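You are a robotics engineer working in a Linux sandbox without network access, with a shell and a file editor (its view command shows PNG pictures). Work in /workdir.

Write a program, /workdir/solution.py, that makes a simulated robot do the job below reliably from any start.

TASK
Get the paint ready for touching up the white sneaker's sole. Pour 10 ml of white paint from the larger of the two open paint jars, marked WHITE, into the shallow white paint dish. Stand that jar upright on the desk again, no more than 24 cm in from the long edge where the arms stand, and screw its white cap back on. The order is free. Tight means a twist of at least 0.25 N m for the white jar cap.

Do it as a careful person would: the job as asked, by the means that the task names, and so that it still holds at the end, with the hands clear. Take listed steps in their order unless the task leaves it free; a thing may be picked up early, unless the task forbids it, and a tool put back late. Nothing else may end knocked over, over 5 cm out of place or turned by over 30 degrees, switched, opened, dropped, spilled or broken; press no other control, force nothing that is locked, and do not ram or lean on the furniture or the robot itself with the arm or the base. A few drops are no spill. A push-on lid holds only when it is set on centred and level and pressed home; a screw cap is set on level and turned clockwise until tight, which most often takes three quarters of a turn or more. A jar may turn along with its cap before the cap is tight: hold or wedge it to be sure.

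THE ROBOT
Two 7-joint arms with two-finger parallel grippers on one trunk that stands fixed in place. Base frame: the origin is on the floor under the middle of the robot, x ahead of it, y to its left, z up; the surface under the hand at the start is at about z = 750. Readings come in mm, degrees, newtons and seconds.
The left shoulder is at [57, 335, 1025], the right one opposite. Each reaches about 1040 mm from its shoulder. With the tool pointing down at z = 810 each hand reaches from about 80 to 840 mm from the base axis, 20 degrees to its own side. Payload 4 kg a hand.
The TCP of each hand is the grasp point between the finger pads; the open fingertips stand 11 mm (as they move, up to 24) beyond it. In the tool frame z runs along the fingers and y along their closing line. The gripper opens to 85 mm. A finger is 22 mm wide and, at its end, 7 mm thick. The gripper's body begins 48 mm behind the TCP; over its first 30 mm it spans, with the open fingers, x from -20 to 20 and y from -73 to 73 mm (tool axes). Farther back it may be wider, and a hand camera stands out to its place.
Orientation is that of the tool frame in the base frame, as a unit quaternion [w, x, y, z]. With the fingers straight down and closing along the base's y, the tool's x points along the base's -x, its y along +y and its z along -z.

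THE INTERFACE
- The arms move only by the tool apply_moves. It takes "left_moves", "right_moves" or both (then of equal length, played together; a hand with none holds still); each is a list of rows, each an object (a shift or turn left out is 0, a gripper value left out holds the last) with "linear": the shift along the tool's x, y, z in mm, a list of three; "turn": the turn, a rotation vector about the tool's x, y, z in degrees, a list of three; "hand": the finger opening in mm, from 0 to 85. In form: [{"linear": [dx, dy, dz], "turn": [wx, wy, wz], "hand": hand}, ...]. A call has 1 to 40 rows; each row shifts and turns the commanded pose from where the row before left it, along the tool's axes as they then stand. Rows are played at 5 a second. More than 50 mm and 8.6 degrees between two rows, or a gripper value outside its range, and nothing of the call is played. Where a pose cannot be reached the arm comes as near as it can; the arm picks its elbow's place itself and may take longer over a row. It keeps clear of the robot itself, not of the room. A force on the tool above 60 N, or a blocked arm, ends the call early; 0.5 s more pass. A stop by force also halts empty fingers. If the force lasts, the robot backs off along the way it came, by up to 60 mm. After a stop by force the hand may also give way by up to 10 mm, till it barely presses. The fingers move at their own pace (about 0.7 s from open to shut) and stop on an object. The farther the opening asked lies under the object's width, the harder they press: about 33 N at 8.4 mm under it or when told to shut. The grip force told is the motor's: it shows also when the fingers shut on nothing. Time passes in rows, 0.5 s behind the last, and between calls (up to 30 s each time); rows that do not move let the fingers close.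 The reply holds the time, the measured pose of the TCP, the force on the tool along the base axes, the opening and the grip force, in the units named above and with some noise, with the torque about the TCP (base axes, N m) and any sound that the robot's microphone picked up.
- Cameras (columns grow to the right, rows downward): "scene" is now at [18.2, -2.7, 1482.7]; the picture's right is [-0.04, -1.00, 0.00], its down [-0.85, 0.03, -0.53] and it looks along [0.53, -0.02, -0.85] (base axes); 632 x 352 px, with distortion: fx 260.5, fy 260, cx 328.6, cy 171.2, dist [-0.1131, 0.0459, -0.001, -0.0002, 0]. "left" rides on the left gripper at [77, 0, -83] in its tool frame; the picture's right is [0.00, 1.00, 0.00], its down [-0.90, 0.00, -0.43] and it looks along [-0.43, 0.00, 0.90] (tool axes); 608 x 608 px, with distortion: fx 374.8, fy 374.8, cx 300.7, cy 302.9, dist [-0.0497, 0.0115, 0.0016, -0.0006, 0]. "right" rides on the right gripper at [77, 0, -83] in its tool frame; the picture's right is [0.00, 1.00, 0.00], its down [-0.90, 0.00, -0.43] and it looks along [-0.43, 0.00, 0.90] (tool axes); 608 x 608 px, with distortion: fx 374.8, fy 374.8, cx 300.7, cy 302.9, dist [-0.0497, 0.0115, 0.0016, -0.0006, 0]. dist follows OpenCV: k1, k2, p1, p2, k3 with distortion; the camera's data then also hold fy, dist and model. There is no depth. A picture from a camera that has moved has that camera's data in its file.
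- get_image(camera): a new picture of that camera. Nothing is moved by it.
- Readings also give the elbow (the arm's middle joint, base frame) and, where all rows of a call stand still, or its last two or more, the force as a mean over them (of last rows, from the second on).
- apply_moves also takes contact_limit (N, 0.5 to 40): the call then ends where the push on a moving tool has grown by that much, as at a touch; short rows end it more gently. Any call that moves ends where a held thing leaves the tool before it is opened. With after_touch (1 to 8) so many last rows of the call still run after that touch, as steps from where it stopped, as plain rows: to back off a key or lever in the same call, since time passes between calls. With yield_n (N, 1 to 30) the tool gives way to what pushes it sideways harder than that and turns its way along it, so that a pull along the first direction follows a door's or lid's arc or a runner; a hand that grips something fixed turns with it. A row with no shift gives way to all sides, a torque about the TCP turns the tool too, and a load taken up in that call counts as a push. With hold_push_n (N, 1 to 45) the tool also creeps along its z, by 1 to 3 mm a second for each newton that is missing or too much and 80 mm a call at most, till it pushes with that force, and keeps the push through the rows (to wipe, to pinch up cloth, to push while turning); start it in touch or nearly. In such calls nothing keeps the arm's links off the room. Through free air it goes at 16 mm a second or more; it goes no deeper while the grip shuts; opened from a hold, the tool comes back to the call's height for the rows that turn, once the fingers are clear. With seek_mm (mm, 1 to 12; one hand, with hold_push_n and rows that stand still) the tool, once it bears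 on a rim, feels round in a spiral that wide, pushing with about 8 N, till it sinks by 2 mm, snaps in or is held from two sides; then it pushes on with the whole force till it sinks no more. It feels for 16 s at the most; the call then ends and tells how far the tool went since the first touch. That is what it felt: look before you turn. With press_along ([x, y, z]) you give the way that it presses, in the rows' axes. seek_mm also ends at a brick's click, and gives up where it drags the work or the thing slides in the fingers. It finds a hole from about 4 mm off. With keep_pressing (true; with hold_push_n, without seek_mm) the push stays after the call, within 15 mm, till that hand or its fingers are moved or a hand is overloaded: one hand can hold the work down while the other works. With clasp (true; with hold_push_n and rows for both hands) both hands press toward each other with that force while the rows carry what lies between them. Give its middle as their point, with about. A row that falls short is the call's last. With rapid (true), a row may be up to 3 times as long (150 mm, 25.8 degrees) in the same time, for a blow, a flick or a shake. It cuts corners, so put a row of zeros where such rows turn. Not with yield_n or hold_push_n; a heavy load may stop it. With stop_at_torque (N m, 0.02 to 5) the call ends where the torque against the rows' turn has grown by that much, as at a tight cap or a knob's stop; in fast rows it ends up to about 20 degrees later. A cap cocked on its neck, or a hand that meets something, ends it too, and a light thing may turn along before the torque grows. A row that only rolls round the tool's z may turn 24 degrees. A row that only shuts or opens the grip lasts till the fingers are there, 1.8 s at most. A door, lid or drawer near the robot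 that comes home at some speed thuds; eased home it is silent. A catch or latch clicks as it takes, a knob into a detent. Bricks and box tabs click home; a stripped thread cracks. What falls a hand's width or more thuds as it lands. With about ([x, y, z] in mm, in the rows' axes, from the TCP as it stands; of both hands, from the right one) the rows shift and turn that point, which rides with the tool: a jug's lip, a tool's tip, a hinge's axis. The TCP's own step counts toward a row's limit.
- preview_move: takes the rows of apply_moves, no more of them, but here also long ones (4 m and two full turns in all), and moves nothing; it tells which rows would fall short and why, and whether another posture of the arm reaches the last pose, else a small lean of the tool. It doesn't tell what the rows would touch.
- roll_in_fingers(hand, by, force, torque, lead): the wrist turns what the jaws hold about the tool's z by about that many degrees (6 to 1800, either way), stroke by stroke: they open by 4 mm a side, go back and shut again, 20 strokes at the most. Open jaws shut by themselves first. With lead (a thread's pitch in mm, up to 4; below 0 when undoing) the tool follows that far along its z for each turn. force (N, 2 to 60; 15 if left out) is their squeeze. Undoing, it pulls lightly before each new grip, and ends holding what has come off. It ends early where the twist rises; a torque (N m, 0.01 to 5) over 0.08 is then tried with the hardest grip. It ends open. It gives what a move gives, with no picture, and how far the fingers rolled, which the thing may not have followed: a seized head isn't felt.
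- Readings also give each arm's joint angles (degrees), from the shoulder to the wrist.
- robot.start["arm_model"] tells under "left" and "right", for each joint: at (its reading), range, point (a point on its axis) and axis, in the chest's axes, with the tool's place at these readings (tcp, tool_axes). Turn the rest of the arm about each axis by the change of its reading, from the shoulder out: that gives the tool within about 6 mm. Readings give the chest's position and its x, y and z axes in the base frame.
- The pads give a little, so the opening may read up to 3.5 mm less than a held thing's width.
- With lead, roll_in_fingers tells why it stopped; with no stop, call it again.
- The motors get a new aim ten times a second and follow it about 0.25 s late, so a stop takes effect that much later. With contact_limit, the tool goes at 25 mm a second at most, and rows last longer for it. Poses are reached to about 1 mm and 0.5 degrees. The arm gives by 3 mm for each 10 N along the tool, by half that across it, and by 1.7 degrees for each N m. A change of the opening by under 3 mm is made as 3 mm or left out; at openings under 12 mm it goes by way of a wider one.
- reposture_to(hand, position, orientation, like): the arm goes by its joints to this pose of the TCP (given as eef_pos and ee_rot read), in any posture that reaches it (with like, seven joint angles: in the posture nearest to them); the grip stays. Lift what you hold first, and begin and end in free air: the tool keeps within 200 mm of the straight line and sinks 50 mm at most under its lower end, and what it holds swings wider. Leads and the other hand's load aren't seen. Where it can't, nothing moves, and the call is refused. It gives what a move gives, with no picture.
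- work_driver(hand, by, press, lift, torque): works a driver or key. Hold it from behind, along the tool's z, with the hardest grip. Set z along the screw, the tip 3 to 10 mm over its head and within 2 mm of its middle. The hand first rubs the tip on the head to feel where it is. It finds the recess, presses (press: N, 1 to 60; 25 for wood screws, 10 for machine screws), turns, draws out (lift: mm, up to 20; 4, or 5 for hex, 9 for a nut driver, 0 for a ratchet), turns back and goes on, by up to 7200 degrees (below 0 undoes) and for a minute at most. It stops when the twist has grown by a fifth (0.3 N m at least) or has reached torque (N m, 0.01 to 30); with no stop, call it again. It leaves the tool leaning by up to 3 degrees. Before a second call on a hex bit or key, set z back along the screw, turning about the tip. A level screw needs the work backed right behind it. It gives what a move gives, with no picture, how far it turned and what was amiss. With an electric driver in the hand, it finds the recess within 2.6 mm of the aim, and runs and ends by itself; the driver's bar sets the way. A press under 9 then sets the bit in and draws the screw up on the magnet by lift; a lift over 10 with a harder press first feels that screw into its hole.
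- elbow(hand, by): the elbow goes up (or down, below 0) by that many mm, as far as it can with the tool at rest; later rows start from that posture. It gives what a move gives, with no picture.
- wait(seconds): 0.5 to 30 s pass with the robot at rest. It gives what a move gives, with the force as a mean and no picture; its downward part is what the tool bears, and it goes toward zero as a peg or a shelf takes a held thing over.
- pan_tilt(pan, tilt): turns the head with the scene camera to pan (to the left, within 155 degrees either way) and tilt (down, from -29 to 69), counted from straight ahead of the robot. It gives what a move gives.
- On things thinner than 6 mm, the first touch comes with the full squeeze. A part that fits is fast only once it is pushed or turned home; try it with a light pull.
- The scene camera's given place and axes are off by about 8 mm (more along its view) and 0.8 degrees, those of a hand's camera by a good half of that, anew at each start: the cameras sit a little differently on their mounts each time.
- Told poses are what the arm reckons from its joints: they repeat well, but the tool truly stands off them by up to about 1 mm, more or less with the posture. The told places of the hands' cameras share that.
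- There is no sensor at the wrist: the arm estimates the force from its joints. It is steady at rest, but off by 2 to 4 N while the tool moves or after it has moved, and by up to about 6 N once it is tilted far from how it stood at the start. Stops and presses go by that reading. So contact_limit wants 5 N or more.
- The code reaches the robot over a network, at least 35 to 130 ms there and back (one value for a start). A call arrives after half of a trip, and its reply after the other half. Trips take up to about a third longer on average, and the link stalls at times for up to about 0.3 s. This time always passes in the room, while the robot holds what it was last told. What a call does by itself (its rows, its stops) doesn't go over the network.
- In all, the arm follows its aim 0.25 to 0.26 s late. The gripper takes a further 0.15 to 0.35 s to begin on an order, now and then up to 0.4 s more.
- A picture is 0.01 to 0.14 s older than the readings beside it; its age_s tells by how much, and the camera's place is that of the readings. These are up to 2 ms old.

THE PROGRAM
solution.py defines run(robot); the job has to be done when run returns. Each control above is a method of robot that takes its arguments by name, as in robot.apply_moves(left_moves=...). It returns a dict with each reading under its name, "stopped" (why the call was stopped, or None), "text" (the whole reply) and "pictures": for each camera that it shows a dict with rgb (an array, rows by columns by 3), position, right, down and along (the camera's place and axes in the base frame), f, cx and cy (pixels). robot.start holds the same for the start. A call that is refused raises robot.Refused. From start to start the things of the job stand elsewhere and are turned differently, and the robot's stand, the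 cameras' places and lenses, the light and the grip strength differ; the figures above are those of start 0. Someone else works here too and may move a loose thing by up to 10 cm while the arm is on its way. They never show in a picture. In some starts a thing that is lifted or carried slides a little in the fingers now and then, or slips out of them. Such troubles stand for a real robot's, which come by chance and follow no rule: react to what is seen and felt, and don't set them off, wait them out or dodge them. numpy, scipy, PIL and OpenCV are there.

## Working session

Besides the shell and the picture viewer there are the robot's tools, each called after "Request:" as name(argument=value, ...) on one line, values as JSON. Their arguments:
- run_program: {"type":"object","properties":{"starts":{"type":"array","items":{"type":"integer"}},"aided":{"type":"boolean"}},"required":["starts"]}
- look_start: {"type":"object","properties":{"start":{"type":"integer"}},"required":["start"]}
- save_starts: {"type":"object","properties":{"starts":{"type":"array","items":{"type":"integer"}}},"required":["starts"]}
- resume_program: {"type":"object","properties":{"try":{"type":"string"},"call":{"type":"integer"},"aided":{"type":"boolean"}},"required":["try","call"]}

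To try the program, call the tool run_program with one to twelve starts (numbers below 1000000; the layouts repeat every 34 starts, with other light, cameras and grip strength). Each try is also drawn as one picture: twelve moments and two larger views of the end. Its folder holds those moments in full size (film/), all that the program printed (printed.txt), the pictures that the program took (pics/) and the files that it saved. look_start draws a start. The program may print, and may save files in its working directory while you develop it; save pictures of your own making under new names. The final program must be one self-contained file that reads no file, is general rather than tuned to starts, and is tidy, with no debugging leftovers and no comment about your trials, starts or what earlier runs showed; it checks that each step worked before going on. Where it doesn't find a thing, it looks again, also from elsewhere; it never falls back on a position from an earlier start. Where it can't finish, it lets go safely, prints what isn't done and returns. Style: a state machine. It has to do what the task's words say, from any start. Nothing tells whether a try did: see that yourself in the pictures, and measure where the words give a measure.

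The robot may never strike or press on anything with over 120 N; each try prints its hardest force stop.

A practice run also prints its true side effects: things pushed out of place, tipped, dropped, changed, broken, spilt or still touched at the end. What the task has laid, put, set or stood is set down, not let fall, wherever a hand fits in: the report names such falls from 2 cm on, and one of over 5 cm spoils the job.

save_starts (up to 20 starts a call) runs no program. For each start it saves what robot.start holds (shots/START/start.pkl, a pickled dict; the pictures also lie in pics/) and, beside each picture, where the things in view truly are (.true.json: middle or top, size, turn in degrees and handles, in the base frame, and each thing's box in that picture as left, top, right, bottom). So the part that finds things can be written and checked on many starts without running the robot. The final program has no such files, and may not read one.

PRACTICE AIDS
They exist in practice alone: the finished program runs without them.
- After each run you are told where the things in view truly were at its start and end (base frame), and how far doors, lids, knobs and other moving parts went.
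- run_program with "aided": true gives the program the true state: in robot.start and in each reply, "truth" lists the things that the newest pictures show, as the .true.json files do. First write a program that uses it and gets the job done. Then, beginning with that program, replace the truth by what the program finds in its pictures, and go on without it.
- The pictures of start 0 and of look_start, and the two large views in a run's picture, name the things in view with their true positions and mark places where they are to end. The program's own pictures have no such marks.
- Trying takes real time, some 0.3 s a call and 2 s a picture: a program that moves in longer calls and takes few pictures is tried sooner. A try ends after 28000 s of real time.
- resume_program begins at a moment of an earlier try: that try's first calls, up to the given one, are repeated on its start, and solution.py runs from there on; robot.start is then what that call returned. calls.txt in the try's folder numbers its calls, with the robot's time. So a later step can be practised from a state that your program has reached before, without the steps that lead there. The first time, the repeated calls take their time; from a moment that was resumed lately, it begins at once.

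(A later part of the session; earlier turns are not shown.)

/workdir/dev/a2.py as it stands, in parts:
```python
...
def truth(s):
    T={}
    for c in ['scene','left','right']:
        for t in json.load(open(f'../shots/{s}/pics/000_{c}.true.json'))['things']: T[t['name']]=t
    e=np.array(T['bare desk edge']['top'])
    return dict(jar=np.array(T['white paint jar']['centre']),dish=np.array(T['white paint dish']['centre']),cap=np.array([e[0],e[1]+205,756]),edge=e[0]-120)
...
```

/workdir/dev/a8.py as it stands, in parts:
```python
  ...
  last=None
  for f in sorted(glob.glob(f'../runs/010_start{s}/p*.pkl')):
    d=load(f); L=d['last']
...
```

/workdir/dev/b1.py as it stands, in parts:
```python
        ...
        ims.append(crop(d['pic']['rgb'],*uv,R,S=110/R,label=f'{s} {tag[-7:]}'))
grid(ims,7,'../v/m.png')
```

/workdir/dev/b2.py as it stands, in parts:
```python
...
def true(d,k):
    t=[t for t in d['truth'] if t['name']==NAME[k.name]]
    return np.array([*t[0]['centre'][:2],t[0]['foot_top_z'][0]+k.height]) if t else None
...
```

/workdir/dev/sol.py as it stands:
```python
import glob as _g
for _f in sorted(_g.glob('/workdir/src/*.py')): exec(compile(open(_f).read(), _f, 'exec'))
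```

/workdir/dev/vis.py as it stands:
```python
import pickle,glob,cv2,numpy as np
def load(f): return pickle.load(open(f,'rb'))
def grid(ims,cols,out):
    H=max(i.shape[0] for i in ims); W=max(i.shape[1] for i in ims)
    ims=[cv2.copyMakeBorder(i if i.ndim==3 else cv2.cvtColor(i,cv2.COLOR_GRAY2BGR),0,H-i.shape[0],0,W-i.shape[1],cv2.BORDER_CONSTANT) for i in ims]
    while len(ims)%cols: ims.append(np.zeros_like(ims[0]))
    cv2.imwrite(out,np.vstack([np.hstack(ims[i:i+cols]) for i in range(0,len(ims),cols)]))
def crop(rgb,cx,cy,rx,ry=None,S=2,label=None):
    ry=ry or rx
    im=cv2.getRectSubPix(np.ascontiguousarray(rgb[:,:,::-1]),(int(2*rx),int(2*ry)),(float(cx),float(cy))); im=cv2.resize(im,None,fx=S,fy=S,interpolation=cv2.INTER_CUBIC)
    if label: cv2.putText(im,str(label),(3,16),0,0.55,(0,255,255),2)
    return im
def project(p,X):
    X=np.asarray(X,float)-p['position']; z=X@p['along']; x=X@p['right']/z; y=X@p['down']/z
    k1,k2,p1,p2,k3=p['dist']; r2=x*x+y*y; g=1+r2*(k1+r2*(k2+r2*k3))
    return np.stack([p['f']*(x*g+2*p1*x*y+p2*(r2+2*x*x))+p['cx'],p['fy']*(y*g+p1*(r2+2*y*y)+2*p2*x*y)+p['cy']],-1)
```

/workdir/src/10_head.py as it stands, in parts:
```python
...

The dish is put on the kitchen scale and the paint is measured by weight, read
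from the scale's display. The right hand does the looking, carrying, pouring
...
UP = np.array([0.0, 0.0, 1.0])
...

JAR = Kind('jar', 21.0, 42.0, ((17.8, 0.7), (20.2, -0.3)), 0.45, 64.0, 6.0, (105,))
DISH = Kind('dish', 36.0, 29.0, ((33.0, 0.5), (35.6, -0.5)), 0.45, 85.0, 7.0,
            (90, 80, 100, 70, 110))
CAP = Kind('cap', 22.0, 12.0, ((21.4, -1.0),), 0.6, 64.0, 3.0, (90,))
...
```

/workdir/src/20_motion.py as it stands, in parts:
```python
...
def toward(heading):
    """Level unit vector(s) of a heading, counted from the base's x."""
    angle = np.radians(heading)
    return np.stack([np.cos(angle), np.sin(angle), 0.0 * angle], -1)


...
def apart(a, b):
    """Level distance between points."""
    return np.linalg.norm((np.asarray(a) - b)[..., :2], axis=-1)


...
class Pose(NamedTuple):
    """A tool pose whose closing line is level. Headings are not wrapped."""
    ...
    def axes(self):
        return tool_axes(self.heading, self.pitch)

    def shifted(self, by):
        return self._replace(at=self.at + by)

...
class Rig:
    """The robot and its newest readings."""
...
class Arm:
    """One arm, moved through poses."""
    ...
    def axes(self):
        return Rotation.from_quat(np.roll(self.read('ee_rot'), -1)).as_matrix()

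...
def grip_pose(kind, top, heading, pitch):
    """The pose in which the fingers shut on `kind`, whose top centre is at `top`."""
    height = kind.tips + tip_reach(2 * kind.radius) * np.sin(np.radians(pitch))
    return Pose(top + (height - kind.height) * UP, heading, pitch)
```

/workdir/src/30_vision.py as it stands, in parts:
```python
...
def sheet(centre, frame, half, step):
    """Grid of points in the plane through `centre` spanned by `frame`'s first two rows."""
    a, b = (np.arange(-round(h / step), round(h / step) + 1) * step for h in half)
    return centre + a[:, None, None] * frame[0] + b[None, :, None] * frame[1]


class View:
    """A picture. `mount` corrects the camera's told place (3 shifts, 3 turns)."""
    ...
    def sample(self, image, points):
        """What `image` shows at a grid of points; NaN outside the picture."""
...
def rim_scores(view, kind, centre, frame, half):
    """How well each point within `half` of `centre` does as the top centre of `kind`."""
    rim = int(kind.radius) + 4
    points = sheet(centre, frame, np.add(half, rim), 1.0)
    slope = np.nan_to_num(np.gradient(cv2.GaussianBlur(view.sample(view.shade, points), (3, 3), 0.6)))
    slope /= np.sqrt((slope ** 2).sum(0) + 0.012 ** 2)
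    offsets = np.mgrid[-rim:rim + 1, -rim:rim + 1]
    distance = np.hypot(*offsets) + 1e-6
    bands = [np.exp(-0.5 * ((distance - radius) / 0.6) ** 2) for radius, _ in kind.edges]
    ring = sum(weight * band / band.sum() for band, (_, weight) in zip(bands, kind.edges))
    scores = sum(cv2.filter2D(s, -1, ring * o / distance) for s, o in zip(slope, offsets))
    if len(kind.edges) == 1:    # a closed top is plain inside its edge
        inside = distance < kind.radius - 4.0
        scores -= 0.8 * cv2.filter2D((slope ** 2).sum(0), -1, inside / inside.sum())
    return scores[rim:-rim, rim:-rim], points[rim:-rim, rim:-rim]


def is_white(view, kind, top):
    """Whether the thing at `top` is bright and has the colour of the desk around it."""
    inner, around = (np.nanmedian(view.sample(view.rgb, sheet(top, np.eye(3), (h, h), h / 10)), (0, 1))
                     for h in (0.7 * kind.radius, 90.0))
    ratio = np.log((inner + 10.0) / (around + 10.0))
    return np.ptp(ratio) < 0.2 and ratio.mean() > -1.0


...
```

```bash
cd /workdir/dev && sed -i 's/((17.8, 0.7), (20.2, -0.3))/((18.0, 0.7), (20.0, -0.3))/; s/((33.0, 0.5), (35.6, -0.5))/((33.6, 0.5), (35.8, -0.5))/' ../src/10_head.py && cat > b4.py <<'EOF'
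from b2 import *
from a2 import truth
import os
M=pickle.load(open('mounts.pkl','rb'))
cases=[]
for s,m in M.items():
    T=truth(s)
    for f in sorted(glob.glob(f'../runs/010_start{s}/p*survey.pkl')):
        d=load(f); cases.append((f'{s}{f[-20:-17]}',View(d['pic'],np.zeros(6)),T))
for s in sorted(int(x) for x in os.listdir('../shots')):
    T=truth(s); d=load(f'../shots/{s}/start.pkl')
    for cam in ('right','left'): cases.append((f'{s}{cam[0]}',View(d['pictures'][cam],np.zeros(6)),T))
for k in (JAR,DISH,CAP):
    tr=[];fa=[]; t0=time.time()
    for name,v,T in cases:
        t=np.array([*T[k.name][:2],750+k.height]); c=np.array([T['edge']+170,v.position[1],750+k.height])
        S,P=rim_scores(v,k,c,np.eye(3),(200,300)); uv=project(v.picture,t)
        near=apart(P,t)<18
        if 50<uv[0]<558 and 45<uv[1]<350 and near.any(): tr.append((round(float(S[near].max()),2),name,bool(is_white(v,k,t))))
        S[near]=-1
        for _ in range(5):
            b=np.unravel_index(S.argmax(),S.shape)
            if S[b]<0.25: break
            if is_white(v,k,P[b]): fa.append((round(float(S[b]),2),name,int(P[b][0]-T['edge']),int(P[b][1]-T['cap'][1]+205),[n for n in ('jar','dish','cap') if apart(T[n],P[b])<40])); break
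            S[apart(P,P[b])<k.radius]=-1
    print(k.name,len(tr),'true',sorted(tr)[:8],'nonwhite',[t for t in tr if not t[2]],'\n   false',sorted(fa)[::-1][:12],(time.time()-t0)/len(cases))
EOF
python b4.py 2>&1 | grep -v Warn
```

```text
jar 59 true [(0.28, '8003', True), (0.32, '8001', True), (0.44, '0002', True), (0.46, '16r', True), (0.48, '119r', True), (0.49, '29r', True), (0.5, '12003', True), (0.5, '33002', True)] nonwhite [] 
   false [(0.42, '22l', 289, 252, []), (0.41, '24003', 294, 251, []), (0.4, '0l', 294, 248, []), (0.39, '8001', 272, -413, []), (0.39, '16l', 361, 484, []), (0.39, '12003', 69, 148, ['jar']), (0.38, '8002', 229, 278, []), (0.38, '32001', 259, -190, []), (0.38, '26r', 237, 200, []), (0.38, '20l', 293, 251, []), (0.38, '12001', 280, -413, []), (0.37, '23l', 297, 242, [])] 0.0798396799299452
dish 46 true [(0.38, '105r', True), (0.38, '8001', True), (0.42, '32001', True), (0.43, '12001', True), (0.44, '29r', True), (0.45, '33001', True), (0.47, '32002', True), (0.48, '0003', True)] nonwhite [] 
   false [(0.35, '119r', 297, -189, []), (0.35, '10r', 294, -179, []), (0.34, '8r', 370, -321, []), (0.33, '113r', 302, -199, []), (0.33, '104r', 294, -191, []), (0.32, '117r', 291, -189, []), (0.32, '105r', 292, -180, []), (0.31, '32l', 309, -205, []), (0.31, '17r', 300, -188, []), (0.31, '11r', 294, -215, []), (0.31, '111r', 297, -183, []), (0.31, '101r', 300, -185, [])] 0.0575309121419513
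cap 45 true [(0.86, '0002', True), (0.87, '33002', True), (0.88, '0003', True), (0.88, '113r', True), (0.89, '11r', True), (0.9, '115l', True), (0.9, '12l', True), (0.9, '17l', True)] nonwhite [] 
   false [(0.76, '0002', 255, 55, []), (0.69, '32001', 310, -170, []), (0.69, '22l', 335, 281, []), (0.65, '33002', 30, -164, ['dish']), (0.62, '32003', 296, 175, []), (0.62, '24003', 296, 295, []), (0.62, '114l', 321, 192, []), (0.6, '27r', 34, -71, ['dish']), (0.6, '18l', 180, -134, ['dish']), (0.59, '8001', 169, -285, ['dish']), (0.59, '32002', 58, -146, ['dish']), (0.58, '115r', 39, -155, ['dish'])] 0.06690685143546453
```

```bash
cd /workdir/dev && cat > b5.py <<'EOF'
from b2 import *
M=pickle.load(open('mounts.pkl','rb')); ims=[]
for k in (JAR,DISH):
  for s,m in M.items():
    for f in sorted(glob.glob(f'../runs/010_start{s}/p*survey.pkl')):
        d=load(f); v=View(d['pic'],m); t=true(d,k)
        if t is None: continue
        uv=project(v.picture,t)
        if not(30<uv[0]<578 and 20<uv[1]<380): continue
        S,P=rim_scores(v,k,t,np.eye(3),(8,8))
        im=v.sample(v.rgb,sheet(t,np.eye(3),(50,50),0.6)); im=np.ascontiguousarray(np.nan_to_num(im)[:,:,::-1].astype(np.uint8)); cv2.putText(im,f'{s} {S.max():.2f}',(2,14),0,0.5,(0,0,255),2); ims.append(im)
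grid(ims,9,'../v/m.png')
EOF
python b5.py
```

```text
(no output)
```

View /workdir/v/m.png

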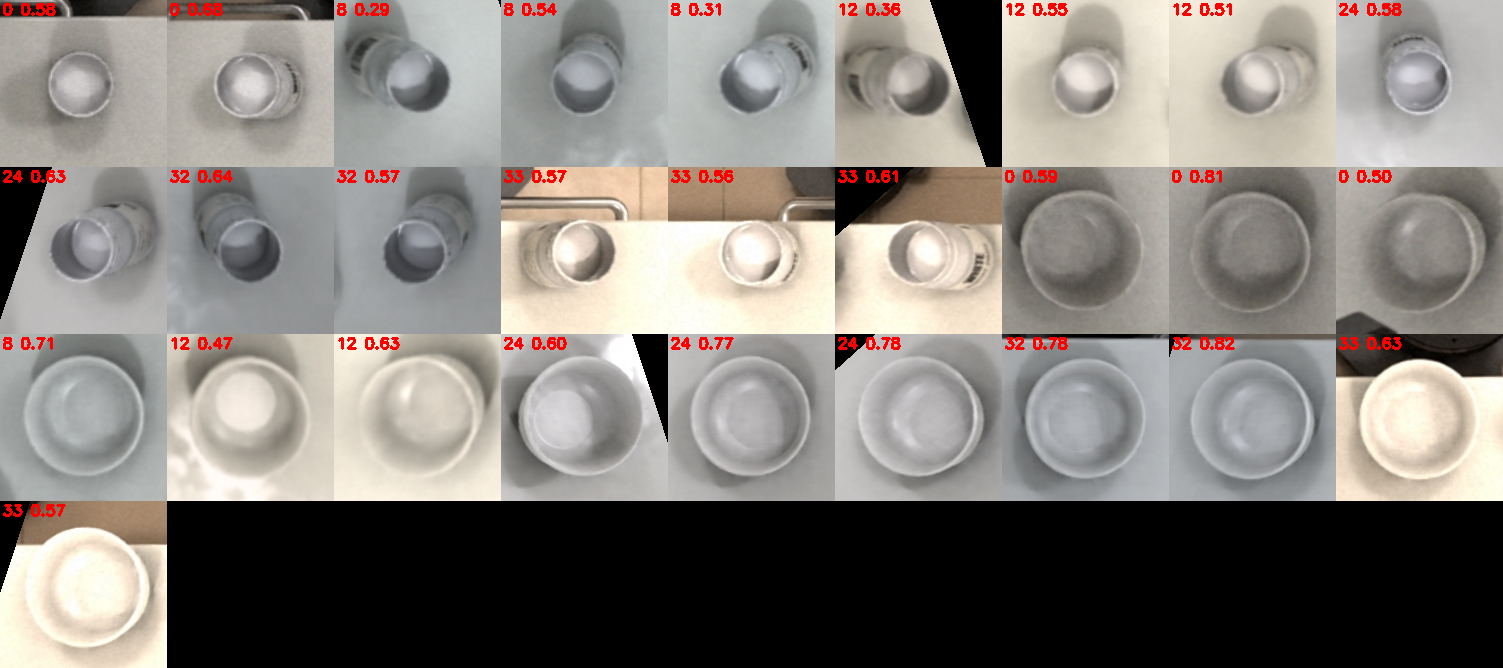

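```bash
cd /workdir/dev && sed -i 's/    if len(kind.edges) == 1:    # a closed top is plain inside its edge/    if kind.edges[0][1] < 0:    # a bright closed top is plain inside its edge/' ../src/30_vision.py && sed -i 's/for k in (JAR,DISH,CAP):/for k in [JAR._replace(edges=e) for e in (((18.3,1.0),),((18.1,0.85),(20.2,-0.15)),((17.8,1.0),))]:/; s/View(d\[.pic.\],np.zeros(6))/View(d["pic"],m)/' b4.py && python b4.py 2>&1 | grep -v Warn
```

```text
jar 59 true [(0.38, '0002', True), (0.4, '12002', True), (0.41, '30l', True), (0.44, '110l', True), (0.46, '16l', True), (0.46, '5l', True), (0.49, '8003', True), (0.5, '33002', True)] nonwhite [] 
   false [(0.89, '12003', 228, 230, []), (0.88, '12002', 228, 216, []), (0.82, '6l', 299, 251, []), (0.82, '22l', 289, 253, []), (0.81, '0l', 294, 248, []), (0.79, '24003', 229, 232, []), (0.79, '1r', 254, 191, []), (0.79, '119l', 301, 242, []), (0.78, '32002', 231, 206, []), (0.78, '31l', 304, 249, []), (0.78, '20l', 240, 232, []), (0.78, '18l', 93, -1, ['jar'])] 0.07883348540654259
jar 59 true [(0.37, '8003', True), (0.4, '8001', True), (0.45, '29r', True), (0.48, '0002', True), (0.49, '30l', True), (0.51, '12002', True), (0.52, '16l', True), (0.52, '6l', True)] nonwhite [] 
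   false [(0.64, '12003', 228, 229, []), (0.62, '22l', 289, 253, []), (0.62, '12002', 228, 216, []), (0.61, '24003', 291, 253, []), (0.61, '0l', 294, 248, []), (0.59, '6l', 299, 251, []), (0.57, '8001', 279, -417, []), (0.57, '32002', 231, 207, []), (0.57, '16l', 361, 484, []), (0.57, '108r', 258, 189, []), (0.56, '9l', 356, 488, []), (0.56, '8003', 229, 229, [])] 0.06828113018520295
jar 59 true [(0.43, '8003', True), (0.49, '8001', True), (0.55, '30l', True), (0.56, '12002', True), (0.58, '29r', True), (0.59, '24001', True), (0.62, '8002', True), (0.63, '0002', True)] nonwhite [] 
   false [(0.88, '12003', 228, 229, []), (0.87, '12002', 228, 216, []), (0.82, '6l', 299, 250, []), (0.82, '22l', 289, 253, []), (0.81, '0l', 294, 248, []), (0.79, '32002', 231, 207, []), (0.79, '24003', 291, 252, []), (0.79, '108r', 258, 189, []), (0.77, '20l', 238, 231, []), (0.77, '18l', 92, -2, ['jar']), (0.77, '119l', 301, 243, []), (0.76, '8l', 168, 73, ['jar'])] 0.06483156529683916
```

```bash
cd /workdir/dev && cat > b6.py <<'EOF'
from b2 import *
M=pickle.load(open('mounts.pkl','rb')); ims=[]
FR=np.array([[-1.,0,0],[0,-1.,0]])
for s in (0,8,32,33):
    m=M[s]
    for tag in ('scale','putdish','tare','pour00','pour34','pour52','pour64','back20'):
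        f=sorted(glob.glob(f'../runs/010_start{s}/p*_{tag}.pkl'))[0]
        d=load(f); v=View(d['pic'],m); t=[t for t in d['truth'] if t['name']=='kitchen scale']
        if t: c=np.array([*t[0]['centre'][:2],768.])
        im=v.sample(v.rgb,sheet(c-[86,0,0],FR,(24,48),0.5)); im=np.ascontiguousarray(np.nan_to_num(im)[:,:,::-1].astype(np.uint8)); cv2.putText(im,f'{s} {tag}',(2,12),0,0.45,(0,0,255),1); ims.append(im)
grid([ims[j*8+i] for i in range(8) for j in range(4)],4,'../v/m.png')
im=cv2.imread('../v/m.png'); cv2.imwrite('../v/m.png',cv2.resize(im,None,fx=1.5,fy=1.5,interpolation=cv2.INTER_CUBIC))
EOF
python b6.py
```

```text
(no output)
```

View /workdir/v/m.png

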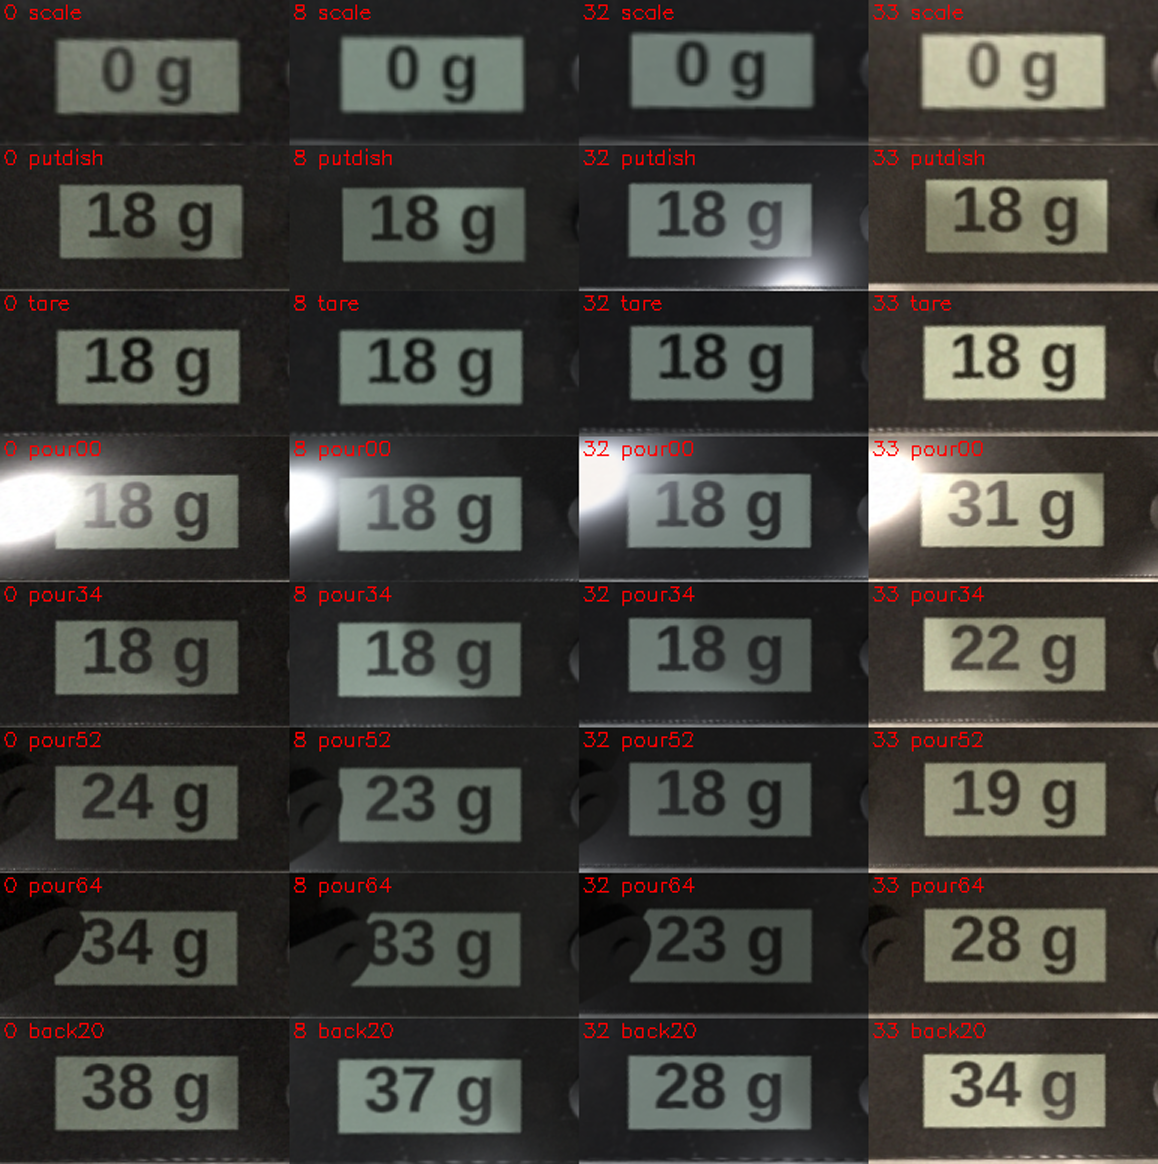

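```bash
cd /workdir/dev && cat > b7.py <<'EOF'
from b2 import *
M=pickle.load(open('mounts.pkl','rb')); FR=np.array([[-1.,0,0],[0,-1.,0]]); P={}
for s in (0,8,32,33):
    for f in sorted(glob.glob(f'../runs/010_start{s}/p*.pkl')):
        tag=f.split('_')[-1][:-4]
        if not tag.startswith(('scale','tare','pour','back')): continue
        d=load(f); v=View(d['pic'],M[s]); t=[t for t in d['truth'] if t['name']=='kitchen scale']
        if t: c=np.array([*t[0]['centre'][:2],768.])
        P[s,f[f.rindex('/')+2:][:3],tag]=(np.nan_to_num(v.sample(v.rgb,sheet(c-[86,0,0],FR,(24,48),0.25))).mean(2),d['last']['time'])
ref=P[8,[k for k in P if k[0]==8 and k[2]=='tare'][0][1],'tare'][0]
g=ref[58:138,224:288]; A={}
for k,(im,t) in P.items():
    r=cv2.matchTemplate(im,g,cv2.TM_CCOEFF_NORMED); _,b,_,(x,y)=cv2.minMaxLoc(r)
    A[k]=(cv2.getRectSubPix(im,(200,100),(x-120+99.5,y-10+49.5)),t,b,x,y)
pickle.dump(A,open('aligned.pkl','wb'))
ims=[]
for k,(im,t,b,x,y) in A.items():
    im=cv2.resize(np.clip(im*200/np.percentile(im,70),0,255).astype(np.uint8),None,fx=0.5,fy=0.5,interpolation=cv2.INTER_AREA); im=cv2.copyMakeBorder(cv2.cvtColor(im,cv2.COLOR_GRAY2BGR),14,2,0,4,0); cv2.putText(im,f'{k[0]} {k[2][-2:]} {t:.1f}',(1,11),0,0.4,(0,255,255),1); ims.append(im)
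print(len(ims)); grid(ims,12,'../v/m.png')
EOF
python b7.py
```

```text
144
```

View /workdir/v/m.png

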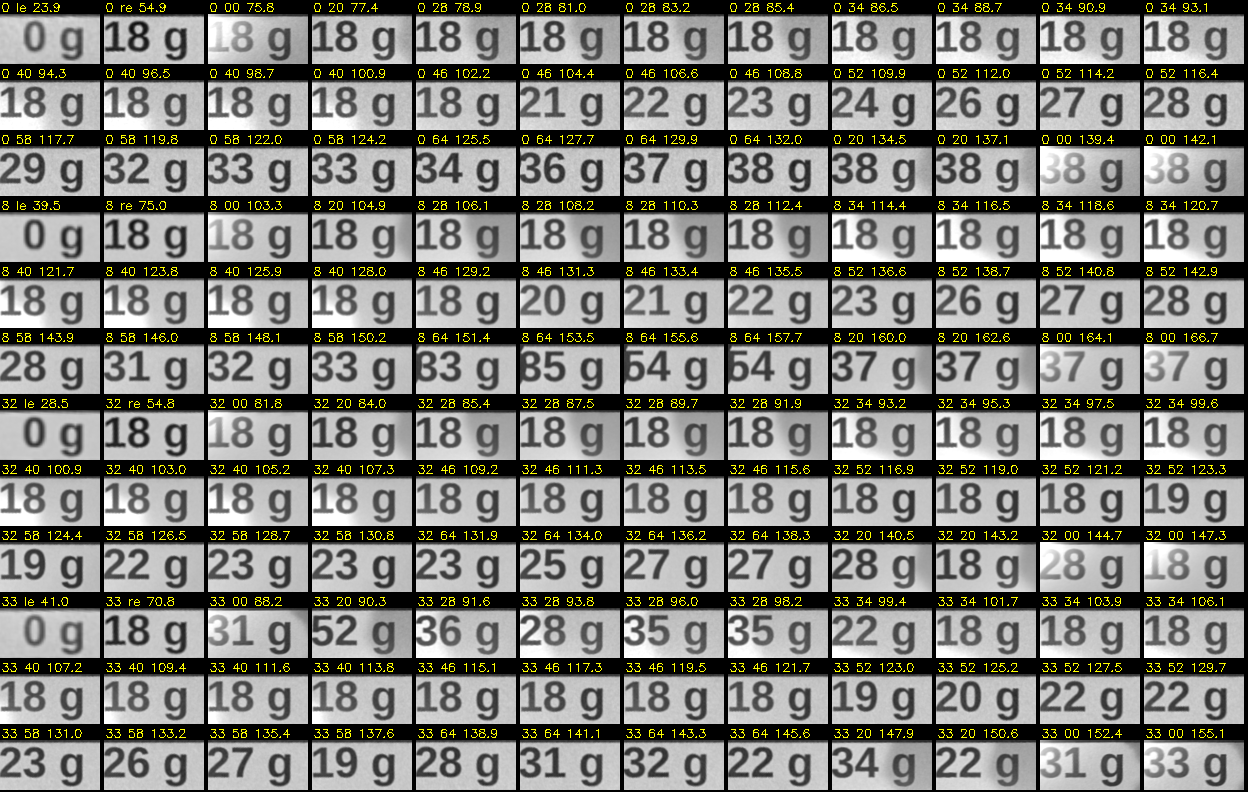

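```bash
cd /workdir/dev && cat > b8.py <<'EOF'
from b2 import *
ims=[]
for s,ns in ((8,range(44,54)),(32,range(45,52))):
    for n in ns:
        f=glob.glob(f'../runs/010_start{s}/p{n:03d}*.pkl')[0]; d=load(f); l=d['last']
        print(s,f.split('_')[-1][:-4],l['time'],l['right_eef_pos'],l['right_ft_force'],[(t['name'][6:],t['centre'],t.get('yaw'),t.get('tilt'),t.get('foot_top_z')) for t in d['truth'] if t['name'] in ('white paint jar','white paint dish','kitchen scale')], [k for k in l if 'sound' in k])
        if (s,n) in ((8,47),(8,48),(32,48),(32,49),(32,50),(32,51)): ims.append(crop(d['pic']['rgb'],304,400,304,208,S=0.8,label=f'{s} {n}'))
grid(ims,3,'../v/m.png')
print([t for t in d['truth'] if t['name'] in ('kitchen scale','white paint dish')])
EOF
python b8.py
```

```text
8 pour58 148.1 [587.4, -758.4, 836.5] [1.7, 1.5, -0.3] [('paint jar', [587.0, -763.0, 833.0], -56.0, 58, [798.0, 869.0]), ('paint dish', [591.0, -749.0, 782.0], -75.0, 0, [768.0, 797.0]), ('n scale', [590.0, -750.0, 759.0], -90.0, 0, [750.0, 768.0])] []
8 pour58 150.2 [587.4, -758.4, 836.5] [1.7, 1.6, -0.3] [('paint jar', [587.0, -763.0, 833.0], -56.0, 58, [798.0, 869.0]), ('paint dish', [591.0, -749.0, 782.0], -75.0, 0, [768.0, 797.0]), ('n scale', [590.0, -750.0, 759.0], -90.0, 0, [750.0, 768.0])] []
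8 pour64 151.4 [589.2, -756.3, 835.5] [1.9, 1.6, 0.2] [('paint jar', [589.0, -762.0, 833.0], -51.0, 65, [798.0, 868.0]), ('paint dish', [591.0, -749.0, 782.0], -75.0, 0, [768.0, 797.0]), ('n scale', [590.0, -750.0, 759.0], -90.0, 0, [750.0, 768.0])] []
8 pour64 153.5 [588.8, -756.7, 835.0] [2.6, 1.7, 0.5] [('paint jar', [588.0, -762.0, 832.0], -51.0, 64, [797.0, 867.0]), ('paint dish', [591.0, -749.0, 782.0], -75.0, 0, [768.0, 797.0]), ('n scale', [590.0, -750.0, 759.0], -90.0, 0, [750.0, 768.0])] []
8 pour64 155.6 [588.8, -756.7, 835.1] [2.6, 1.7, 0.6] [('paint jar', [588.0, -762.0, 832.0], -51.0, 64, [797.0, 868.0]), ('paint dish', [591.0, -749.0, 782.0], -75.0, 0, [768.0, 797.0]), ('n scale', [590.0, -750.0, 759.0], -90.0, 0, [750.0, 768.0])] []
8 pour64 157.7 [588.8, -756.7, 835.0] [2.5, 1.6, 0.7] [('paint jar', [588.0, -762.0, 832.0], -51.0, 64, [797.0, 868.0]), ('paint dish', [591.0, -749.0, 782.0], -75.0, 0, [768.0, 797.0]), ('n scale', [590.0, -750.0, 759.0], -90.0, 0, [750.0, 768.0])] []
8 back20 160.0 [585.8, -766.4, 837.2] [-0.1, 0.4, 0.2] [('paint jar', [586.0, -769.0, 831.0], -72.0, 20, [801.0, 861.0]), ('paint dish', [591.0, -749.0, 782.0], -75.0, 0, [768.0, 797.0]), ('n scale', [590.0, -750.0, 759.0], -90.0, 0, [750.0, 768.0])] []
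8 back20 162.6 [585.8, -766.4, 836.9] [0.1, 0.3, 0.2] [('paint jar', [586.0, -769.0, 831.0], -72.0, 20, [801.0, 861.0]), ('paint dish', [591.0, -749.0, 782.0], -75.0, 0, [768.0, 797.0]), ('n scale', [590.0, -750.0, 759.0], -90.0, 0, [750.0, 768.0])] []
8 back00 164.1 [585.1, -767.6, 830.5] [0.1, 0.9, 1.6] [('paint jar', [586.0, -768.0, 824.0], -73.0, 0, [803.0, 845.0]), ('paint dish', [591.0, -749.0, 782.0], -75.0, 0, [768.0, 797.0]), ('n scale', [590.0, -750.0, 759.0], -90.0, 0, [750.0, 768.0])] []
8 back00 166.7 [585.5, -767.3, 830.3] [0.9, 0.7, 1.4] [('paint jar', [586.0, -767.0, 824.0], -73.0, 0, [803.0, 845.0]), ('paint dish', [591.0, -749.0, 782.0], -75.0, 0, [768.0, 797.0]), ('n scale', [590.0, -750.0, 759.0], -90.0, 0, [750.0, 768.0])] []
32 pour64 134.0 [587.8, -706.4, 835.3] [-2.7, -1.8, 1.4] [('paint jar', [587.0, -712.0, 832.0], 137.0, 63, [796.0, 868.0]), ('paint dish', [591.0, -699.0, 782.0], 98.0, 0, [768.0, 797.0]), ('n scale', [590.0, -700.0, 759.0], -90.0, 0, [750.0, 768.0])] []
32 pour64 136.2 [587.8, -706.4, 835.3] [-2.6, -1.9, 1.4] [('paint jar', [587.0, -712.0, 832.0], 137.0, 63, [796.0, 868.0]), ('paint dish', [591.0, -699.0, 782.0], 98.0, 0, [768.0, 797.0]), ('n scale', [590.0, -700.0, 759.0], -90.0, 0, [750.0, 768.0])] []
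32 pour64 138.3 [587.8, -706.4, 835.3] [-2.6, -1.9, 1.5] [('paint jar', [587.0, -712.0, 832.0], 137.0, 63, [796.0, 868.0]), ('paint dish', [591.0, -699.0, 782.0], 98.0, 0, [768.0, 797.0]), ('n scale', [590.0, -700.0, 759.0], -90.0, 0, [750.0, 768.0])] []
32 back20 140.5 [586.4, -715.8, 837.9] [0.5, -0.1, -1.4] [('paint jar', [586.0, -718.0, 831.0], 117.0, 20, [802.0, 861.0]), ('paint dish', [591.0, -699.0, 782.0], 98.0, 0, [768.0, 797.0]), ('n scale', [590.0, -700.0, 759.0], -90.0, 0, [750.0, 768.0])] []
32 back20 143.2 [586.2, -716.1, 837.7] [0.5, -0.1, -1.3] [('paint jar', [586.0, -718.0, 831.0], 117.0, 20, [801.0, 861.0]), ('paint dish', [591.0, -699.0, 782.0], 98.0, 0, [768.0, 797.0]), ('n scale', [590.0, -700.0, 759.0], -90.0, 0, [750.0, 768.0])] []
32 back00 144.7 [584.7, -717.4, 831.2] [1.4, 1.3, -1.1] [('paint jar', [585.0, -717.0, 824.0], 115.0, 1, [803.0, 845.0]), ('paint dish', [591.0, -699.0, 782.0], 98.0, 0, [768.0, 797.0]), ('n scale', [590.0, -700.0, 759.0], -90.0, 0, [750.0, 768.0])] []
32 back00 147.3 [584.6, -717.6, 831.1] [1.6, 1.3, -1.3] [('paint jar', [585.0, -717.0, 824.0], 115.0, 1, [803.0, 846.0]), ('paint dish', [591.0, -699.0, 782.0], 98.0, 0, [768.0, 797.0]), ('n scale', [590.0, -700.0, 759.0], -90.0, 0, [750.0, 768.0])] []
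[{'name': 'white paint dish', 'centre': [591.0, -699.0, 782.0], 'size': [72.0, 70.0, 29.0], 'yaw': 98.0, 'tilt': 0, 'foot_top_z': [768.0, 797.0]}, {'name': 'kitchen scale', 'centre': [590.0, -700.0, 759.0], 'size': [170.0, 220.0, 18.0], 'yaw': -90.0, 'tilt': 0, 'foot_top_z': [750.0, 768.0]}]
```

View /workdir/v/m.png

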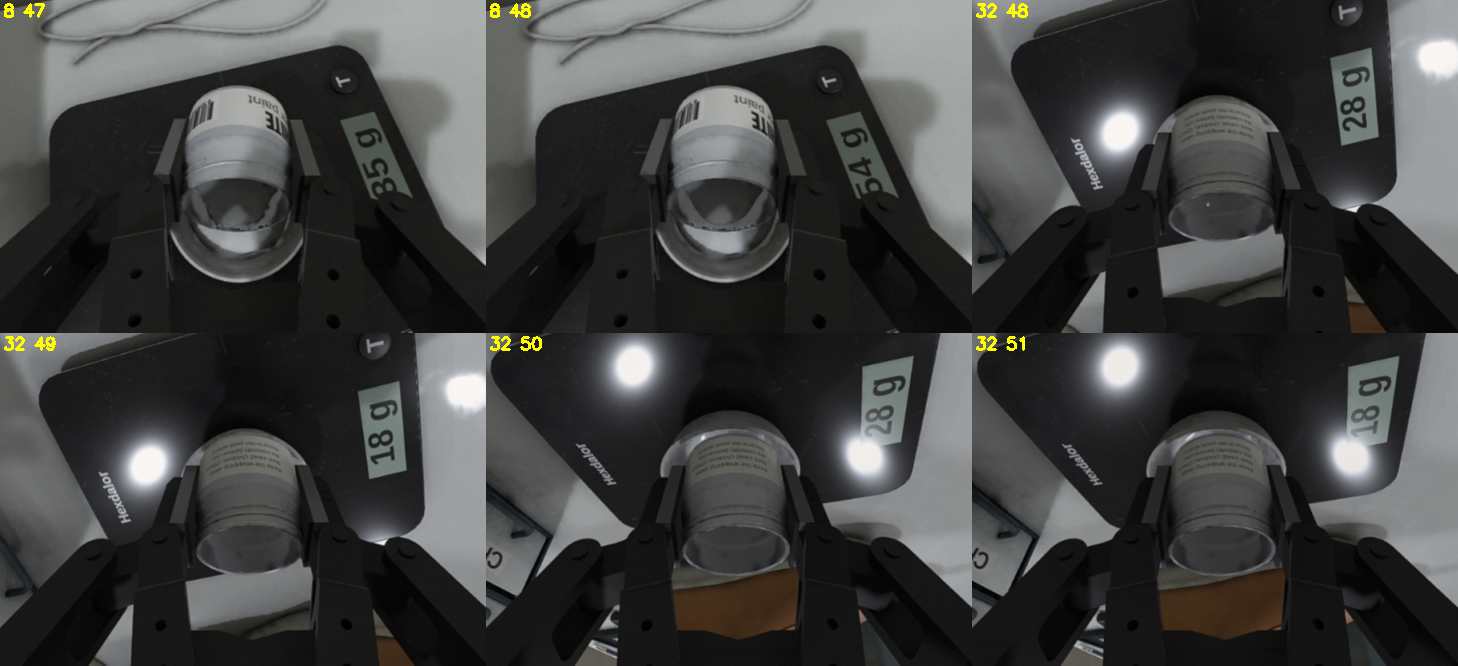

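```bash
cd /workdir/dev && cat > b9.py <<'EOF'
from b2 import *
d=load(glob.glob('../runs/010_start8/p047*.pkl')[0]); pic=d['pic']
half=[(237,84),(275,92),(289,115),(305,118),(322,172),(345,176),(412,203),(432,232),(486,272),(486,333)]
poly=np.array(half+[(474-x,y) for x,y in half[::-1]],float); poly=poly/0.8+[0,192]
mask=np.full((608,608),255,np.uint8); cv2.fillPoly(mask,[poly.astype(np.int32)],0); mask[0]=mask[-1]=0; mask[:,0]=mask[:,-1]=0
dist=cv2.distanceTransform(mask,cv2.DIST_L2,5)
sh=np.array([60,-335.,1025])
def tilted(D,H,t,P0=105.):
    f=toward(H); g=grip_pose(JAR,np.array([0,0,42.]),H,P0); A=g.axes
    lip=A.T@(42*UP-19*f-g.at); foot=A.T@(-21*f-g.at)
    p=Pose(D,H,P0-t); a=p.axes
    at=D-f*0.35*42*np.sin(np.radians(t))-a@lip; at[2]=D[2]+7-(a@foot)[2]
    return p._replace(at=at)
def cam(p):
    A=p.axes; q=dict(pic); q.update(position=p.at+A@[77,0,-83],right=A@[0,1,0],down=A@[-.904,0,-.428],along=A@[-.428,0,.904]); return q
text=np.array([[x,y,768.] for x in (-10,0,10) for y in np.arange(-24,25,6)])
for P0 in (105,100):
 for off in ((86,0),(70,20),(70,35),(60,35),(55,35),(60,45),(50,45)):
  for H in (-95,-105,-115,-125):
    D=np.array([*off,797.]); r=[]
    for t in (10,20,40,55,70,85):
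        uv=np.clip(project(cam(tilted(D,H,t,P0)),text),0,607).astype(int); r.append(int(dist[uv[:,1],uv[:,0]].min()))
    far=D+[554,-800,0]; L=[int(np.linalg.norm(p.at-310*p.axes[:,2]-sh)) for p in (tilted(far,H,0,P0),tilted(far,H,8,P0),grip_pose(DISH,far,-90,90).shifted(70*UP),grip_pose(DISH,far,-90,80).shifted(70*UP))]
    print(P0,off,H,r,L)
EOF
python b9.py | awk 'NR<=28 || /60, 45|70, 35/'; sed -n 1,40p kin.py
```

```text
105 (86, 0) -95 [51, 29, 0, 0, 0, 0] [809, 784, 757, 724]
105 (86, 0) -105 [75, 55, 14, 0, 0, 0] [795, 776, 757, 724]
105 (86, 0) -115 [91, 79, 40, 12, 0, 0] [780, 767, 757, 724]
105 (86, 0) -125 [90, 85, 55, 34, 10, 0] [763, 758, 757, 724]
105 (70, 20) -95 [46, 37, 10, 0, 0, 0] [784, 759, 733, 700]
105 (70, 20) -105 [52, 43, 28, 1, 0, 0] [770, 751, 733, 700]
105 (70, 20) -115 [61, 46, 25, 9, 0, 0] [754, 742, 733, 700]
105 (70, 20) -125 [72, 53, 22, 3, 0, 0] [738, 733, 733, 700]
105 (70, 35) -95 [58, 47, 30, 10, 0, 0] [774, 750, 724, 692]
105 (70, 35) -105 [68, 51, 29, 19, 2, 0] [759, 741, 724, 692]
105 (70, 35) -115 [78, 58, 24, 9, 0, 0] [744, 732, 724, 692]
105 (70, 35) -125 [82, 65, 28, 5, 0, 0] [727, 723, 724, 692]
105 (60, 35) -95 [39, 25, 10, 3, 0, 0] [767, 742, 716, 684]
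105 (60, 35) -105 [49, 32, 8, 0, 0, 0] [752, 734, 716, 684]
105 (60, 35) -115 [58, 43, 4, 0, 0, 0] [737, 725, 716, 684]
105 (60, 35) -125 [58, 42, 12, 0, 0, 0] [720, 715, 716, 684]
105 (55, 35) -95 [32, 16, 1, 0, 0, 0] [763, 739, 712, 680]
105 (55, 35) -105 [44, 25, 0, 0, 0, 0] [749, 730, 712, 680]
105 (55, 35) -115 [46, 33, 0, 0, 0, 0] [733, 721, 712, 680]
105 (55, 35) -125 [47, 31, 4, 0, 0, 0] [717, 712, 712, 680]
105 (60, 45) -95 [56, 38, 15, 5, 0, 0] [760, 736, 710, 678]
105 (60, 45) -105 [65, 48, 10, 0, 0, 0] [745, 727, 710, 678]
105 (60, 45) -115 [65, 49, 18, 0, 0, 0] [730, 718, 710, 678]
105 (60, 45) -125 [66, 47, 14, 0, 0, 0] [713, 709, 710, 678]
105 (50, 45) -95 [45, 28, 0, 0, 0, 0] [753, 728, 702, 670]
105 (50, 45) -105 [44, 30, 0, 0, 0, 0] [738, 720, 702, 670]
105 (50, 45) -115 [44, 27, 1, 0, 0, 0] [723, 711, 702, 670]
105 (50, 45) -125 [48, 29, 0, 0, 0, 0] [706, 702, 702, 670]
100 (70, 35) -95 [51, 41, 27, 0, 0, 0] [759, 735, 724, 692]
100 (70, 35) -105 [58, 42, 25, 14, 0, 0] [748, 730, 724, 692]
100 (70, 35) -115 [67, 47, 18, 2, 0, 0] [736, 725, 724, 692]
100 (70, 35) -125 [73, 56, 16, 0, 0, 0] [724, 720, 724, 692]
100 (60, 45) -95 [46, 29, 10, 2, 0, 0] [745, 721, 710, 678]
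100 (60, 45) -105 [58, 37, 5, 0, 0, 0] [734, 716, 710, 678]
100 (60, 45) -115 [56, 40, 6, 0, 0, 0] [722, 712, 710, 678]
100 (60, 45) -125 [56, 37, 7, 0, 0, 0] [710, 707, 710, 678]
import numpy as np, pickle
from scipy.spatial.transform import Rotation as Rot
import sys; sys.path.insert(0,'/workdir/dev')
from lib0 import tool_rot
S=pickle.load(open('/workdir/shots/0/start.pkl','rb'))
class Kin:
    def __init__(s,h,st=S):
        m=st['arm_model'][h]; s.at=np.array(m['at']); s.pt=np.array(m['point'])+st['chest position']; s.ax=np.array(m['axis']); s.ax/=np.linalg.norm(s.ax,axis=1)[:,None]
        s.tcp=np.array(m['tcp'])+st['chest position']; s.R=np.array(m['tool_axes']).T; s.rng=np.array(m['range'])
    def fk(s,q):
        R=np.eye(3); t=np.zeros(3); P=[];A=[]
        for i in range(7):
            P.append(R@s.pt[i]+t); A.append(R@s.ax[i])
            Ri=Rot.from_rotvec(s.ax[i]*np.radians(q[i]-s.at[i])).as_matrix()
            t=t+R@(s.pt[i]-Ri@s.pt[i]); R=R@Ri
        return R@s.tcp+t,R@s.R,np.array(P),np.array(A)
    def ik(s,p,R,q0,it=100,center=0.0):
        q=np.array(q0,float)
        for k in range(it):
            pp,RR,P,A=s.fk(q)
            e=np.r_[(p-pp)/300,Rot.from_matrix(R@RR.T).as_rotvec()]
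            J=np.vstack([np.cross(A,pp-P).T/300,A.T])
            Ji=J.T@np.linalg.inv(J@J.T+1e-4*np.eye(6))
            mid=s.rng.mean(1); half=(s.rng[:,1]-s.rng[:,0])/2; u=(q-mid)/half
            dq=Ji@e+(np.eye(7)-Ji@J)@(-center*u**7)
            dq=np.degrees(dq); dq*=min(1,15/max(1e-9,abs(dq).max()))
            q=np.clip(q+dq,s.rng[:,0],s.rng[:,1])
            if np.linalg.norm(e)<1e-4 and (center==0 or abs(dq).max()<0.05): break
        return q,np.linalg.norm(e)
    def path(s,q,p,R,n=12,center=0.1):
        p0,R0,_,_=s.fk(q); w=Rot.from_matrix(R0.T@R).as_rotvec(); worst=0
        for i in range(1,n+1):
            q,e=s.ik(p0+(p-p0)*i/n,R0@Rot.from_rotvec(w*i/n).as_matrix(),q,it=15,center=center); worst=max(worst,e)
        return q,worst
```

```bash
cd /workdir/dev && sed -i 's/for off in .*:/for off in ((70,55),(70,65),(80,55),(80,65),(62,65),(86,70)):/; s/for H in (-95,-105,-115,-125)/for H in (-100,-110,-120,-130)/' b9.py && python b9.py; python -c "
from sol import *
import pickle
class R: start=pickle.load(open('../shots/0/start.pkl','rb'))
a=Arm(Rig(R),'right'); print(a.shoulder,a.upper,a.fore,a.hand)"
```

```text
105 (70, 55) -100 [94, 74, 37, 24, 15, 4] [753, 733, 712, 681]
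105 (70, 55) -110 [92, 80, 42, 14, 0, 0] [738, 724, 712, 681]
105 (70, 55) -120 [68, 79, 40, 19, 0, 0] [722, 715, 712, 681]
105 (70, 55) -130 [55, 83, 35, 7, 0, 0] [705, 705, 712, 681]
105 (70, 65) -100 [93, 92, 50, 26, 15, 4] [746, 726, 706, 676]
105 (70, 65) -110 [60, 91, 53, 27, 1, 0] [731, 718, 706, 676]
105 (70, 65) -120 [37, 82, 46, 20, 1, 0] [715, 708, 706, 676]
105 (70, 65) -130 [27, 74, 49, 14, 0, 0] [698, 698, 706, 676]
105 (80, 55) -100 [93, 91, 56, 44, 33, 12] [760, 740, 720, 690]
105 (80, 55) -110 [81, 100, 58, 32, 18, 2] [745, 731, 720, 690]
105 (80, 55) -120 [51, 93, 61, 33, 6, 0] [729, 722, 720, 690]
105 (80, 55) -130 [32, 78, 55, 27, 3, 0] [712, 712, 720, 690]
105 (80, 65) -100 [88, 107, 65, 44, 33, 20] [754, 734, 714, 684]
105 (80, 65) -110 [48, 91, 71, 40, 18, 1] [739, 725, 714, 684]
105 (80, 65) -120 [18, 67, 66, 38, 14, 0] [722, 716, 714, 684]
105 (80, 65) -130 [2, 55, 66, 29, 2, 0] [705, 706, 714, 684]
105 (62, 65) -100 [95, 76, 40, 11, 1, 0] [741, 720, 700, 669]
105 (62, 65) -110 [69, 76, 36, 16, 0, 0] [725, 712, 700, 669]
105 (62, 65) -120 [51, 80, 34, 4, 0, 0] [709, 702, 700, 669]
105 (62, 65) -130 [46, 82, 36, 2, 0, 0] [692, 692, 700, 669]
105 (86, 70) -100 [69, 104, 81, 57, 44, 29] [755, 736, 716, 687]
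105 (86, 70) -110 [24, 71, 87, 54, 28, 11] [740, 727, 716, 687]
105 (86, 70) -120 [0, 45, 81, 51, 26, 0] [723, 717, 716, 687]
105 (86, 70) -130 [0, 31, 82, 44, 11, 0] [706, 708, 716, 687]
100 (70, 55) -100 [83, 63, 30, 19, 9, 0] [740, 720, 712, 681]
100 (70, 55) -110 [88, 70, 29, 9, 0, 0] [729, 716, 712, 681]
100 (70, 55) -120 [88, 67, 31, 7, 0, 0] [717, 711, 712, 681]
100 (70, 55) -130 [77, 69, 23, 0, 0, 0] [705, 706, 712, 681]
100 (70, 65) -100 [102, 80, 39, 21, 10, 0] [734, 714, 706, 676]
100 (70, 65) -110 [81, 80, 44, 14, 0, 0] [722, 709, 706, 676]
100 (70, 65) -120 [61, 80, 35, 11, 0, 0] [710, 704, 706, 676]
100 (70, 65) -130 [52, 84, 35, 1, 0, 0] [698, 699, 706, 676]
100 (80, 55) -100 [100, 80, 51, 40, 25, 1] [748, 728, 720, 690]
100 (80, 55) -110 [101, 88, 46, 26, 11, 0] [736, 723, 720, 690]
100 (80, 55) -120 [73, 88, 51, 20, 0, 0] [724, 718, 720, 690]
100 (80, 55) -130 [56, 88, 42, 16, 0, 0] [712, 713, 720, 690]
100 (80, 65) -100 [106, 96, 56, 40, 28, 12] [741, 722, 714, 684]
100 (80, 65) -110 [71, 99, 58, 28, 11, 0] [730, 717, 714, 684]
100 (80, 65) -120 [44, 91, 53, 29, 1, 0] [718, 712, 714, 684]
100 (80, 65) -130 [30, 79, 52, 16, 0, 0] [705, 707, 714, 684]
100 (62, 65) -100 [84, 67, 28, 6, 0, 0] [728, 708, 700, 669]
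100 (62, 65) -110 [85, 63, 28, 6, 0, 0] [716, 703, 700, 669]
100 (62, 65) -120 [74, 66, 21, 0, 0, 0] [704, 698, 700, 669]
100 (62, 65) -130 [69, 69, 22, 0, 0, 0] [692, 693, 700, 669]
100 (86, 70) -100 [88, 111, 71, 51, 38, 21] [743, 724, 716, 687]
100 (86, 70) -110 [49, 94, 73, 42, 21, 1] [731, 719, 716, 687]
100 (86, 70) -120 [19, 71, 68, 40, 13, 0] [719, 714, 716, 687]
100 (86, 70) -130 [3, 58, 67, 29, 1, 0] [707, 709, 716, 687]
[  60.1 -335.4 1024.9] 420.72458925049773 314.48524607682316 309.50008077543373
```

```bash
cd /workdir/dev && cat > b10.py <<'EOF'
from b2 import *
M=pickle.load(open('mounts.pkl','rb'))
d=load(glob.glob('../runs/010_start8/p008*.pkl')[0])
for t in d['truth']:
    if 'centre' in t: print(t['name'],np.array(t['centre'])-[210+294,-750,0],t.get('size'),t.get('yaw'),t.get('foot_top_z'))
im=np.ascontiguousarray(d['pic']['rgb'][:,:,::-1]); cv2.imwrite('../v/m.png',np.hstack([im,cv2.resize(cv2.imread(sorted(glob.glob('../runs/010_start8/film/*'))[5]),(1080,608))]))
EOF
python b10.py; ls ../runs/010_start8/film
```

```text
white paint jar [-96. 740. 771.] [42.0, 42.0, 42.0] -148.0 [750.0, 792.0]
white paint dish [-122.  394.  764.] [72.0, 70.0, 29.0] -14.0 [750.0, 779.0]
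kitchen scale tare button [  0. -55. 769.] None None None
small spray bottle [  26. 1320.  862.] [99.0, 52.0, 225.0] -150.0 [750.0, 975.0]
kitchen scale [ 86.   0. 759.] [170.0, 220.0, 18.0] -90.0 [750.0, 768.0]
lid [  26. 1470.  960.] [32.0, 32.0, 13.0] 180.0 [953.0, 966.0]
sponge [  16. 1180.  766.] None None None
red paint brush [-19. 318. 838.] [190.0, 13.0, 7.0] 179.0 [755.0, 920.0]
brown sneaker [126. 215. 801.] [285.0, 102.0, 103.0] -176.0 [750.0, 853.0]
yellow paint brush [-20. 331. 837.] [190.0, 7.0, 7.0] -178.0 [755.0, 920.0]
white shoelace [  92. -155.  752.] None None None
water bottle [  26. 1470.  856.] [64.0, 64.0, 213.0] -180.0 [750.0, 963.0]
black jar cap [-18. 972. 789.] [44.0, 43.0, 12.0] -90.0 [783.0, 795.0]
brush pot [  1. 325. 800.] [76.0, 76.0, 100.0] 180.0 [750.0, 850.0]
left desk drawer [-195. 1235.  633.] None None None
00_0s.png
01_33s.png
02_46s.png
03_63s.png
04_83s.png
05_103s.png
06_116s.png
07_139s.png
08_164s.png
09_200s.png
10_227s.png
11_264s.png
```

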